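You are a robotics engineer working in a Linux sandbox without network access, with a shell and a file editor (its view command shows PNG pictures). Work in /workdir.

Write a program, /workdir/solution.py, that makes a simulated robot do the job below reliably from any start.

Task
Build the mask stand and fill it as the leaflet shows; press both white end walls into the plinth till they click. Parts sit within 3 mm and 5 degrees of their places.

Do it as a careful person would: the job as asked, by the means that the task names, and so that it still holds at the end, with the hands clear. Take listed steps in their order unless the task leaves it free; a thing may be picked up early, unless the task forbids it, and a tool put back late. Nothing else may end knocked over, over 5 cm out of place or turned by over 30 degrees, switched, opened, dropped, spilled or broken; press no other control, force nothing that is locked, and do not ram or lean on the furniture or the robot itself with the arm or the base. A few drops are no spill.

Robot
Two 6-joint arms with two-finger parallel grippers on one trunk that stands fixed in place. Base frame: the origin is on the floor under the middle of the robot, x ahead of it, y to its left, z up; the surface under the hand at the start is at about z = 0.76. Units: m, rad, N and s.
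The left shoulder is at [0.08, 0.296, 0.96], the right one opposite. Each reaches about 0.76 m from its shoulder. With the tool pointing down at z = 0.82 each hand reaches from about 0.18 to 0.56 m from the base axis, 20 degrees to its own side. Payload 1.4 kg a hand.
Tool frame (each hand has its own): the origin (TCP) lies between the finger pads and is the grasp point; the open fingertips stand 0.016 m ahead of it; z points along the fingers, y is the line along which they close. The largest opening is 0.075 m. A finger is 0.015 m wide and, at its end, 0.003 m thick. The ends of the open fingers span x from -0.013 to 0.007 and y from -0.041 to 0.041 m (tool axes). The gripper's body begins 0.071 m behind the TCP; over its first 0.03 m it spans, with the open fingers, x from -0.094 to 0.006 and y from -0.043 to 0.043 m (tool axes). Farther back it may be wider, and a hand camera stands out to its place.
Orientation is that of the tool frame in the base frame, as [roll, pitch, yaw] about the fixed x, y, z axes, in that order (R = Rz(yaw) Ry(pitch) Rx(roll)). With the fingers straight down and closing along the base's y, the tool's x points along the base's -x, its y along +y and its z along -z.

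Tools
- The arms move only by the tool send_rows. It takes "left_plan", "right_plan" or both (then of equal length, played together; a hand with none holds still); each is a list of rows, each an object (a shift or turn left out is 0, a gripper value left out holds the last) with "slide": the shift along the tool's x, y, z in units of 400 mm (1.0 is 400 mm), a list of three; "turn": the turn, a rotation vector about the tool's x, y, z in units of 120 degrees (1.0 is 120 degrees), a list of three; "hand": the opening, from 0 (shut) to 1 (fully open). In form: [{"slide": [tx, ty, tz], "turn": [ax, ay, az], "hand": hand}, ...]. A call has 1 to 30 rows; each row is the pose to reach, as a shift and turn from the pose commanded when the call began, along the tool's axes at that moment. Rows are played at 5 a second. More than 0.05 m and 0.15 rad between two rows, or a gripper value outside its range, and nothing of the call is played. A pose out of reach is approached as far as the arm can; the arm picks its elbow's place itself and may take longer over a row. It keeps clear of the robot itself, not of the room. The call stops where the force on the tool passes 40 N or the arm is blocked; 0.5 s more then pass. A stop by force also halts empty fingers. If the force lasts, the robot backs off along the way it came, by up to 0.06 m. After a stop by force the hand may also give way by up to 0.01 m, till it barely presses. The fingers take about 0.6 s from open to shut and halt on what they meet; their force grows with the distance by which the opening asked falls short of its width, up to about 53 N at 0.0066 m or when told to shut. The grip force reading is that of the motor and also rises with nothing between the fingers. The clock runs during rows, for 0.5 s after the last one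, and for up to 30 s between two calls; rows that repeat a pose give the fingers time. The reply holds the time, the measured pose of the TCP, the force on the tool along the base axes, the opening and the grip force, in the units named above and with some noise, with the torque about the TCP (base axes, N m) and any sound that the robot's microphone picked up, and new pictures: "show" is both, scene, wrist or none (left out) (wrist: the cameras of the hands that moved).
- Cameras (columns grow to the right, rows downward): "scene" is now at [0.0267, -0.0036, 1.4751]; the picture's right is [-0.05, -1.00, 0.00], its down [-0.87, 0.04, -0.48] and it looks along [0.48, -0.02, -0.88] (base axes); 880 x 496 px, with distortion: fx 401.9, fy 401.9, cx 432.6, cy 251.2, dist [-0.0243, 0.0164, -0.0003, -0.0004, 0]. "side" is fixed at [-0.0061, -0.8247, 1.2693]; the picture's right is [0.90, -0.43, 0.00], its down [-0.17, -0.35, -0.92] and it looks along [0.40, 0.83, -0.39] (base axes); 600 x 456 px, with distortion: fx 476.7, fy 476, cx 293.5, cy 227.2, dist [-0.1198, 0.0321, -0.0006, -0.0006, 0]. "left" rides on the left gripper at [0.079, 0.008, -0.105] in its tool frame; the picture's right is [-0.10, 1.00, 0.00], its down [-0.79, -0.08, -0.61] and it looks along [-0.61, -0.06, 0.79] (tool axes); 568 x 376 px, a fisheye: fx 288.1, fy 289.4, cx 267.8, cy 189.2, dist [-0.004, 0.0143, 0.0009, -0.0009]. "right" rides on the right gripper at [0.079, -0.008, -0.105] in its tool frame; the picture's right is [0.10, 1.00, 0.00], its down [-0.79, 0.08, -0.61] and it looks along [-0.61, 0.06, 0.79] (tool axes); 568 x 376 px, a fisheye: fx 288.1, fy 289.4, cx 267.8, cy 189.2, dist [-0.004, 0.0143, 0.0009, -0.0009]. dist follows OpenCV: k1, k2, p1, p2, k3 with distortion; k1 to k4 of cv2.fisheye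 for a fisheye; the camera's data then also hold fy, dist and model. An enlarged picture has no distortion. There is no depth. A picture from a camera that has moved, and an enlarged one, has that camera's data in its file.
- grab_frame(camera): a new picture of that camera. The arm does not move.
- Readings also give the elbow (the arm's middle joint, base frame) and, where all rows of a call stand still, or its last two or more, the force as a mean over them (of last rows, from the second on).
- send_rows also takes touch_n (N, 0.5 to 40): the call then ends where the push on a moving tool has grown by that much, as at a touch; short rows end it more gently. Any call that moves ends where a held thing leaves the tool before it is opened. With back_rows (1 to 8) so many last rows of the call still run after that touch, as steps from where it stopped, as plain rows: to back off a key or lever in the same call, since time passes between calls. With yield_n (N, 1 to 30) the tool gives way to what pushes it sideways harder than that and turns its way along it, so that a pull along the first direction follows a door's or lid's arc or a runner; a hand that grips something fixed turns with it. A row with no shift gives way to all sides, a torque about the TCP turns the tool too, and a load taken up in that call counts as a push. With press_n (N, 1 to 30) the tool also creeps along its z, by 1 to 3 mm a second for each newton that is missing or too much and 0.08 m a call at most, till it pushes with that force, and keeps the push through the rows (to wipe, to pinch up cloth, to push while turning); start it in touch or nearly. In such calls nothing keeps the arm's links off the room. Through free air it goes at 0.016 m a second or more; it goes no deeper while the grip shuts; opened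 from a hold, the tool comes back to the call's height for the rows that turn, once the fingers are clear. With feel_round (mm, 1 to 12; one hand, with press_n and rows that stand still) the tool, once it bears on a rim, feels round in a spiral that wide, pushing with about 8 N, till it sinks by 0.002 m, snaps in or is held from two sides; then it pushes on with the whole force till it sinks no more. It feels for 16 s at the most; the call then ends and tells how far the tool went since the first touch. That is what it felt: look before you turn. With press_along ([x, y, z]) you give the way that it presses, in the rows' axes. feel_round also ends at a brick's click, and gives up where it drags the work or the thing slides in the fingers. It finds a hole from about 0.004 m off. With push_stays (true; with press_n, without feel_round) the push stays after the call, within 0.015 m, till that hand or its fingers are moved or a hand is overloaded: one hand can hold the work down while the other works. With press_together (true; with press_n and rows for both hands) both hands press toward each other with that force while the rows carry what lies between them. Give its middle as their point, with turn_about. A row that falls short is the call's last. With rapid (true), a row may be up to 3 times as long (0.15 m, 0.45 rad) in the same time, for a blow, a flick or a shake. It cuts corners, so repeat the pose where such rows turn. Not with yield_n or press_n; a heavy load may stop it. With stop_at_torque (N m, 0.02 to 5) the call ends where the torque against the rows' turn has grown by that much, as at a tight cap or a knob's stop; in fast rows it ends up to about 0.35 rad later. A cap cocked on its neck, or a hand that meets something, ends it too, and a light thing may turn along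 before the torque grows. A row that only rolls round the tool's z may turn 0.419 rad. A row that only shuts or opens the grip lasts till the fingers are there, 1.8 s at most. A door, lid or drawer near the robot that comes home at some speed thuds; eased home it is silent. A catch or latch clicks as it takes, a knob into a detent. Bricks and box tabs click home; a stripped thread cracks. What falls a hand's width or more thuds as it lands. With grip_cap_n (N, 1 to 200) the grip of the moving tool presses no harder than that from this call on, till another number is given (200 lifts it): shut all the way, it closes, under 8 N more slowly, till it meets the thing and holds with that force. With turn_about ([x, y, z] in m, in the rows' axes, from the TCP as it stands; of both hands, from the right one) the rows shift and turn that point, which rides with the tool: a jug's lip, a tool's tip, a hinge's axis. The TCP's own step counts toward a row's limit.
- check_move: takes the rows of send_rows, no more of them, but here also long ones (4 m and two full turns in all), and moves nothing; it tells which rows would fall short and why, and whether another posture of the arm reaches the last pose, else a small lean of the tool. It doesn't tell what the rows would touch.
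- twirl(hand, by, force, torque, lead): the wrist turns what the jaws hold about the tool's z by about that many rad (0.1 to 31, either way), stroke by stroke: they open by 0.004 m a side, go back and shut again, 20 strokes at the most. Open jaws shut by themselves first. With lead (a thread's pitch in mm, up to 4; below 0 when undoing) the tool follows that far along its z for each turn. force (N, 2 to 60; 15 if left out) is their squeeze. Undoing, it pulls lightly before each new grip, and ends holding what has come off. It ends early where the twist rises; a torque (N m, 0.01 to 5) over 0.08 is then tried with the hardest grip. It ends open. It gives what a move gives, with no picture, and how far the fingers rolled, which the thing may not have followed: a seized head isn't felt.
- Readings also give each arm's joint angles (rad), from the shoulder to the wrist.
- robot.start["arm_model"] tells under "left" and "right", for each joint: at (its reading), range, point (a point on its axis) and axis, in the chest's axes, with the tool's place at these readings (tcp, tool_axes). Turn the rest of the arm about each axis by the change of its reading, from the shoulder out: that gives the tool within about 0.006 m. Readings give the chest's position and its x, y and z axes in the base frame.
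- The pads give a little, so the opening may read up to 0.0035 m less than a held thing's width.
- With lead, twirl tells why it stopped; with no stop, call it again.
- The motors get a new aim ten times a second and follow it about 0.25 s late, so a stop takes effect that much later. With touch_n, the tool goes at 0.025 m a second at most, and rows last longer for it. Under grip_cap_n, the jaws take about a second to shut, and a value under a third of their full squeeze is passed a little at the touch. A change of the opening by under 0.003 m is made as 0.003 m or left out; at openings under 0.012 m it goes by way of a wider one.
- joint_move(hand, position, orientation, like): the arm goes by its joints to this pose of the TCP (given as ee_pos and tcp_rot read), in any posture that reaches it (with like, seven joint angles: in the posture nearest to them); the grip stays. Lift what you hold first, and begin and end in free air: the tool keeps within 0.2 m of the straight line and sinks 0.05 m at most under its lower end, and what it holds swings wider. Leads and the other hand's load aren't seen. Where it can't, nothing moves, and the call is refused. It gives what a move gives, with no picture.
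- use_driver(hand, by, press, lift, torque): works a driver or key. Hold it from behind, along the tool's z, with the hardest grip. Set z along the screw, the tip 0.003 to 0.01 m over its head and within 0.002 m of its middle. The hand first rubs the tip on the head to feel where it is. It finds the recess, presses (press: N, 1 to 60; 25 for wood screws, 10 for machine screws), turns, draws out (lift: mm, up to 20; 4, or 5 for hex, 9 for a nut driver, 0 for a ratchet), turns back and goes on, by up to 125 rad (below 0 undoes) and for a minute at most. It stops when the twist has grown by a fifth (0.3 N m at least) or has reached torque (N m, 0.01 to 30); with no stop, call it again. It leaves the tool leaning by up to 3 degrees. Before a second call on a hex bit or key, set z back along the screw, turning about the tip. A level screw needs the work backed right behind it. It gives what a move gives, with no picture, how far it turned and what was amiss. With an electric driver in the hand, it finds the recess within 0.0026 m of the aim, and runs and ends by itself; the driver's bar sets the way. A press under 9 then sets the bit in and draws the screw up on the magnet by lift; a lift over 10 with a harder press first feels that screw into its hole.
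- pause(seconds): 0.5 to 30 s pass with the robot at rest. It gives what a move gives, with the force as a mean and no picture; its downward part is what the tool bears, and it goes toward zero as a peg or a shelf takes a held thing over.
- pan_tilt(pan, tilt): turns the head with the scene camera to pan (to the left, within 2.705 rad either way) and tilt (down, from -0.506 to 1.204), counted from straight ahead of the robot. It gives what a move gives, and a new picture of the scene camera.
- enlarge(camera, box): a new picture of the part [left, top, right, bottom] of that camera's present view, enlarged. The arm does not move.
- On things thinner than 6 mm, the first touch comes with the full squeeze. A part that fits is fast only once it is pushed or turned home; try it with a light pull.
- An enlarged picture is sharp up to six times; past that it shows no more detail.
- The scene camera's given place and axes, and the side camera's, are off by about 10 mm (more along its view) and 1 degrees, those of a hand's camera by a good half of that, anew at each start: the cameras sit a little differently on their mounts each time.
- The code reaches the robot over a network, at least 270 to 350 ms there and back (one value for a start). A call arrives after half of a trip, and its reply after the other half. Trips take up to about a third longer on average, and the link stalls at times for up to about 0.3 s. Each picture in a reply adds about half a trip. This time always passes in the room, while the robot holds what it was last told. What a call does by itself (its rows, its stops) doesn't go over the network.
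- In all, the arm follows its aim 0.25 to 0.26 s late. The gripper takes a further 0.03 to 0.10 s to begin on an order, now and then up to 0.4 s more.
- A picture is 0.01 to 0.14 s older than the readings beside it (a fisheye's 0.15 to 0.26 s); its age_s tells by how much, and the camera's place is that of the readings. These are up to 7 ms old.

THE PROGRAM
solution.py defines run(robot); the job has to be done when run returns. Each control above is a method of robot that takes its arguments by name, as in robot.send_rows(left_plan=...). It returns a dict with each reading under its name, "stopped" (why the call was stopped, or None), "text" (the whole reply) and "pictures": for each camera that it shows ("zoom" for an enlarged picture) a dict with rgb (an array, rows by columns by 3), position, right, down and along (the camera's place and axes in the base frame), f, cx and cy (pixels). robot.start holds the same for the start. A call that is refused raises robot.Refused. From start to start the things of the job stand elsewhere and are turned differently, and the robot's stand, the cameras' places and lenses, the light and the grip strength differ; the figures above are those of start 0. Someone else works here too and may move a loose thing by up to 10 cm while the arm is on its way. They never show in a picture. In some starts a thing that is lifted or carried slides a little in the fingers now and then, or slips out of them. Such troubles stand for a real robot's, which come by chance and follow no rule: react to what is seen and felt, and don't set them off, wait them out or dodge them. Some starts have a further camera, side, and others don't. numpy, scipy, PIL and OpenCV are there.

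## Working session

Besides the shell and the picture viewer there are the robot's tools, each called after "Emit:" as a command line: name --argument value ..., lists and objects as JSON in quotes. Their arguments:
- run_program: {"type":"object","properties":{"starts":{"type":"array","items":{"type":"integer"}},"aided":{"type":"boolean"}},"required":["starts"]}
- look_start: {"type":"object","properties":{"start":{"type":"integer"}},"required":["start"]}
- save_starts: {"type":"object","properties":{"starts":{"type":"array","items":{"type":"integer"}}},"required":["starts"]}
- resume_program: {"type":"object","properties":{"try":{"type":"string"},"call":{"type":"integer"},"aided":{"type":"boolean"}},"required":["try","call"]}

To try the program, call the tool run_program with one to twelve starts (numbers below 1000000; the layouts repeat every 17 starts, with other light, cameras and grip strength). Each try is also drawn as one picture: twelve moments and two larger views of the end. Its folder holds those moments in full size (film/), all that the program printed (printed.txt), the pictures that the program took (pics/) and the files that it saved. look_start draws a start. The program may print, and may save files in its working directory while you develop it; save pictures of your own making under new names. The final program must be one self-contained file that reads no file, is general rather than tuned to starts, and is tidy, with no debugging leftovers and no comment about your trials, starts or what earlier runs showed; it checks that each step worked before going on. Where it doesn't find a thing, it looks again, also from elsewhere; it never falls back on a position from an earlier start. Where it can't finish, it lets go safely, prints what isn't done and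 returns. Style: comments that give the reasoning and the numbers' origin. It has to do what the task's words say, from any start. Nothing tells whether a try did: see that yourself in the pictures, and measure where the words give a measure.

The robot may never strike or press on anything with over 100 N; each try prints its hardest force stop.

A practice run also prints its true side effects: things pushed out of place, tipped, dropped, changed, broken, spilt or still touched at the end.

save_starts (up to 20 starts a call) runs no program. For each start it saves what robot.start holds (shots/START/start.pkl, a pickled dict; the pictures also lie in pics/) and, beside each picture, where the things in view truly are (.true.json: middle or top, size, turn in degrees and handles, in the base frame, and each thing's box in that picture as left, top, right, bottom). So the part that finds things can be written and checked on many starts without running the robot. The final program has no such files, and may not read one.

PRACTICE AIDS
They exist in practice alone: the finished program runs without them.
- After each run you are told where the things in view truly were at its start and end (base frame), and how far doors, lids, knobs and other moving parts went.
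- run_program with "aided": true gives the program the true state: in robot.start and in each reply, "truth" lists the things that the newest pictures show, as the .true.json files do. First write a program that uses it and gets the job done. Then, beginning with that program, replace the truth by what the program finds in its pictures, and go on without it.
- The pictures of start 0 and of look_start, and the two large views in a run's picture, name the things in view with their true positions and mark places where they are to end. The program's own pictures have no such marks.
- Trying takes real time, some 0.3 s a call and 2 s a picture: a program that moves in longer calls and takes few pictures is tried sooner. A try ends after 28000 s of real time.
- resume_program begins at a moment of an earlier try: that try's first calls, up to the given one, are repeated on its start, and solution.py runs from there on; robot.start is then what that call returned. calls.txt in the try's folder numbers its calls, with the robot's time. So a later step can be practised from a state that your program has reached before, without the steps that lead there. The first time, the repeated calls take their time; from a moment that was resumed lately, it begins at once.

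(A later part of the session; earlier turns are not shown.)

View /workdir/v/b.png

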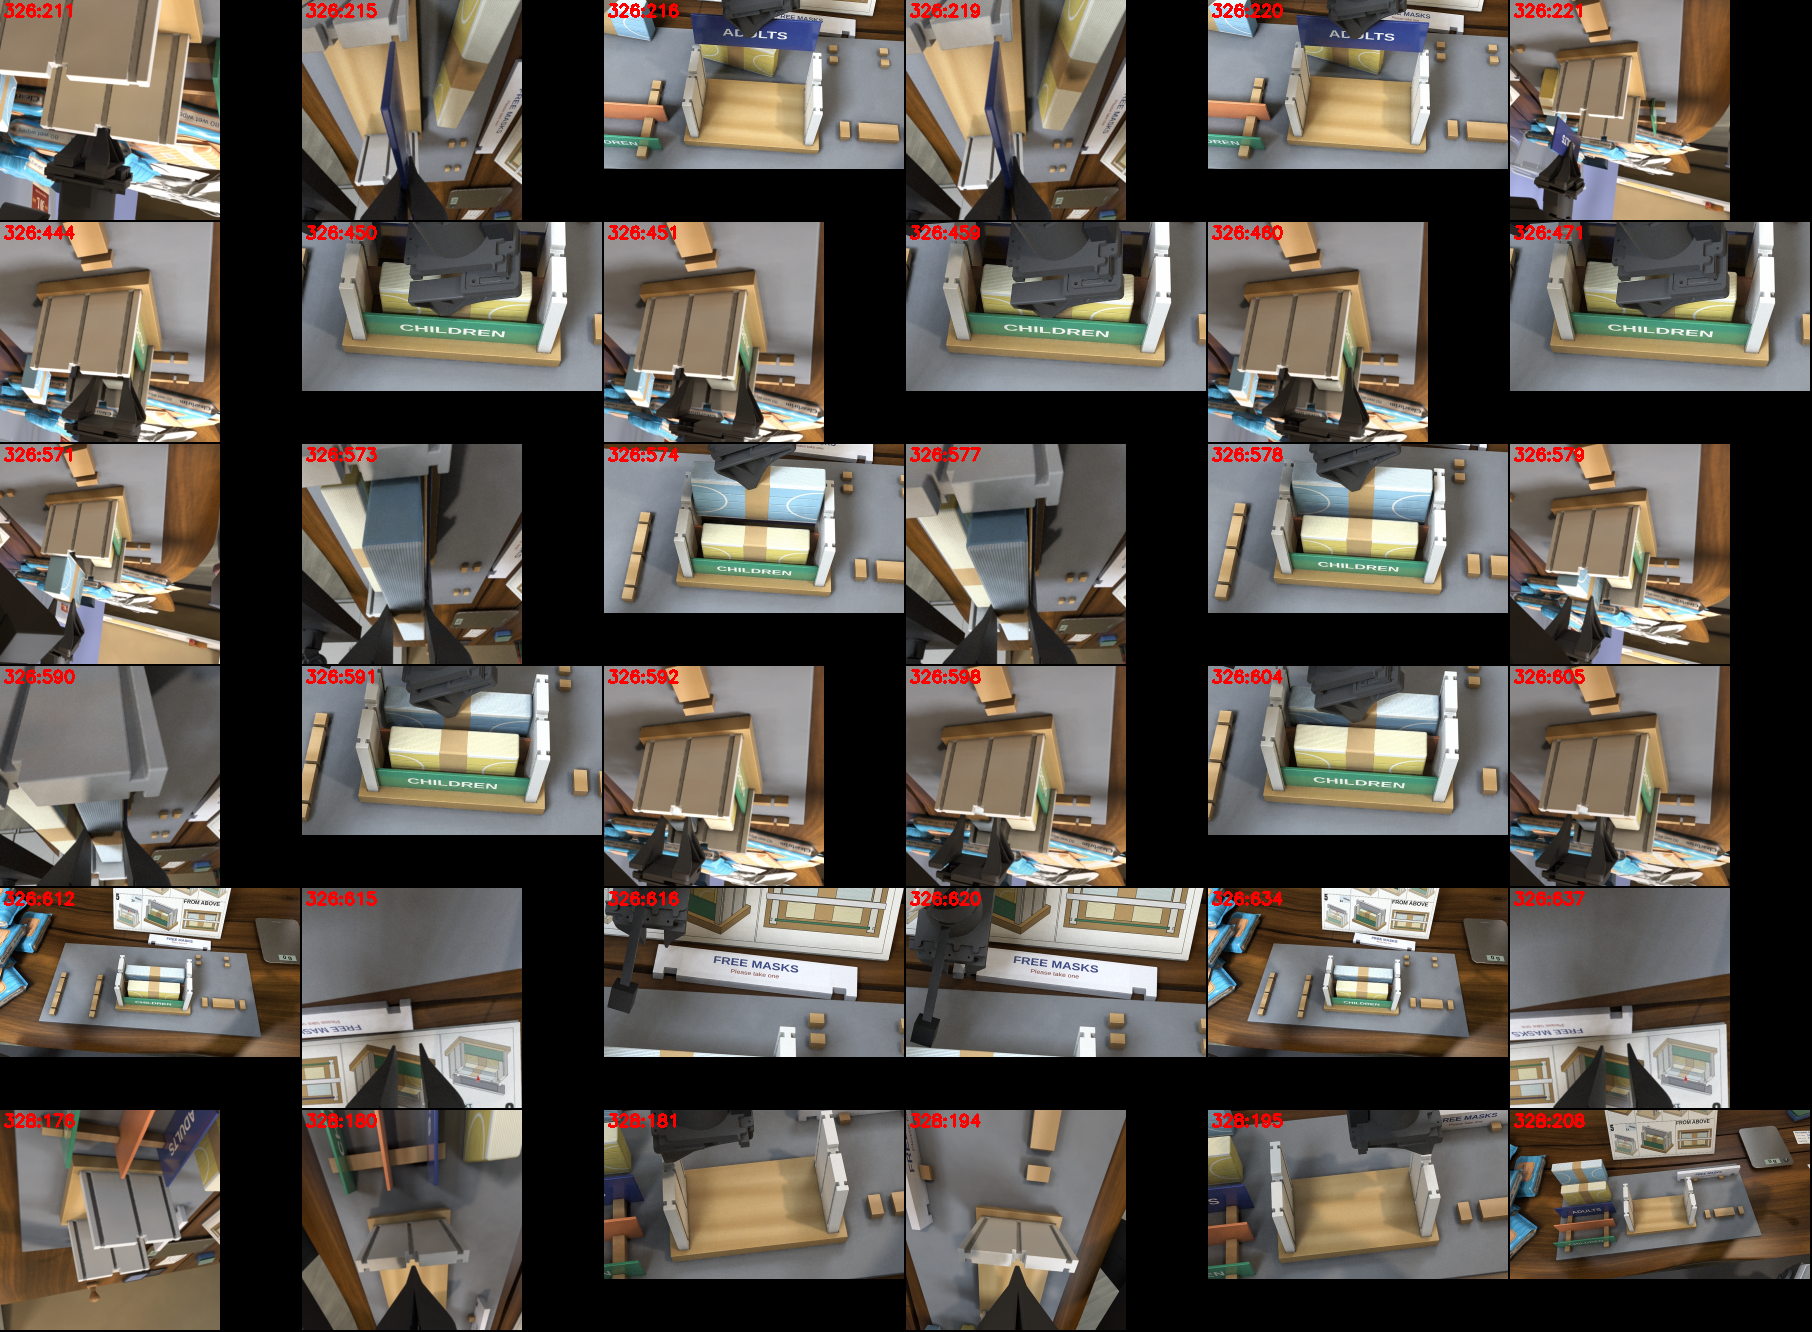

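View /workdir/v/a.png

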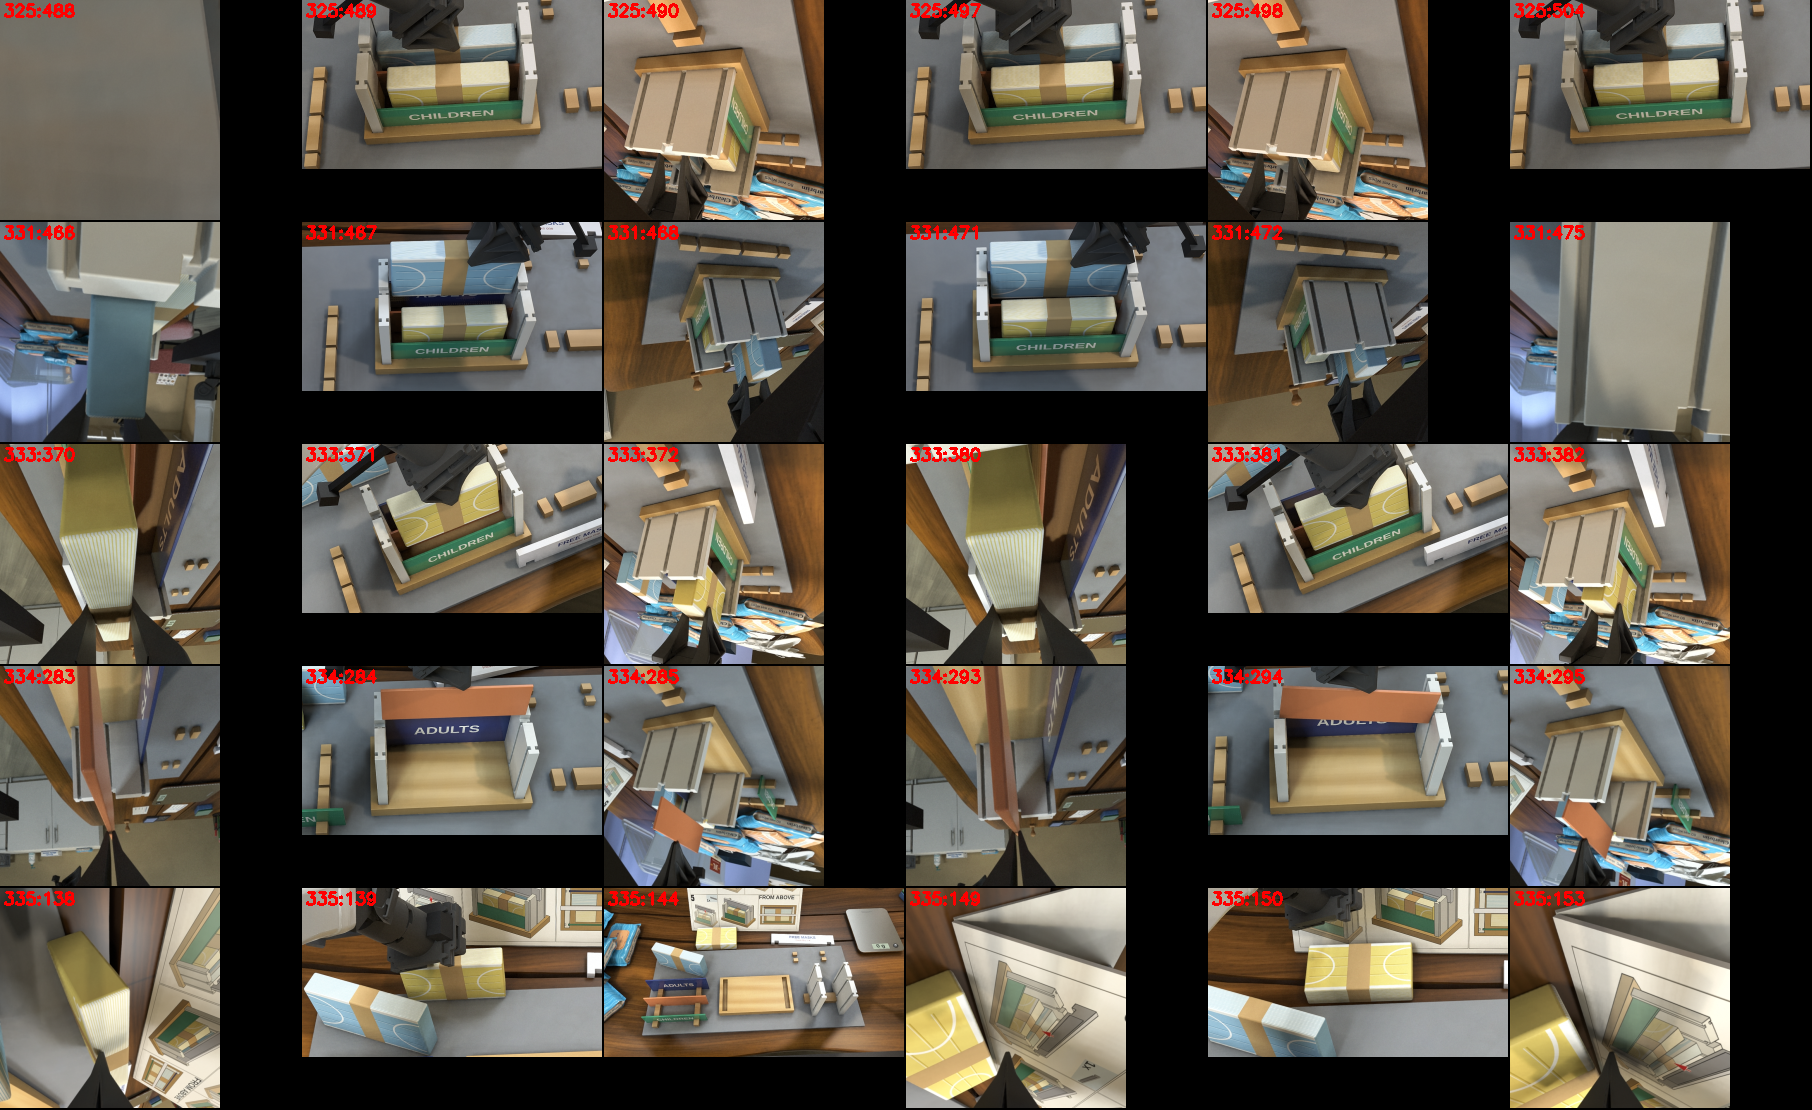

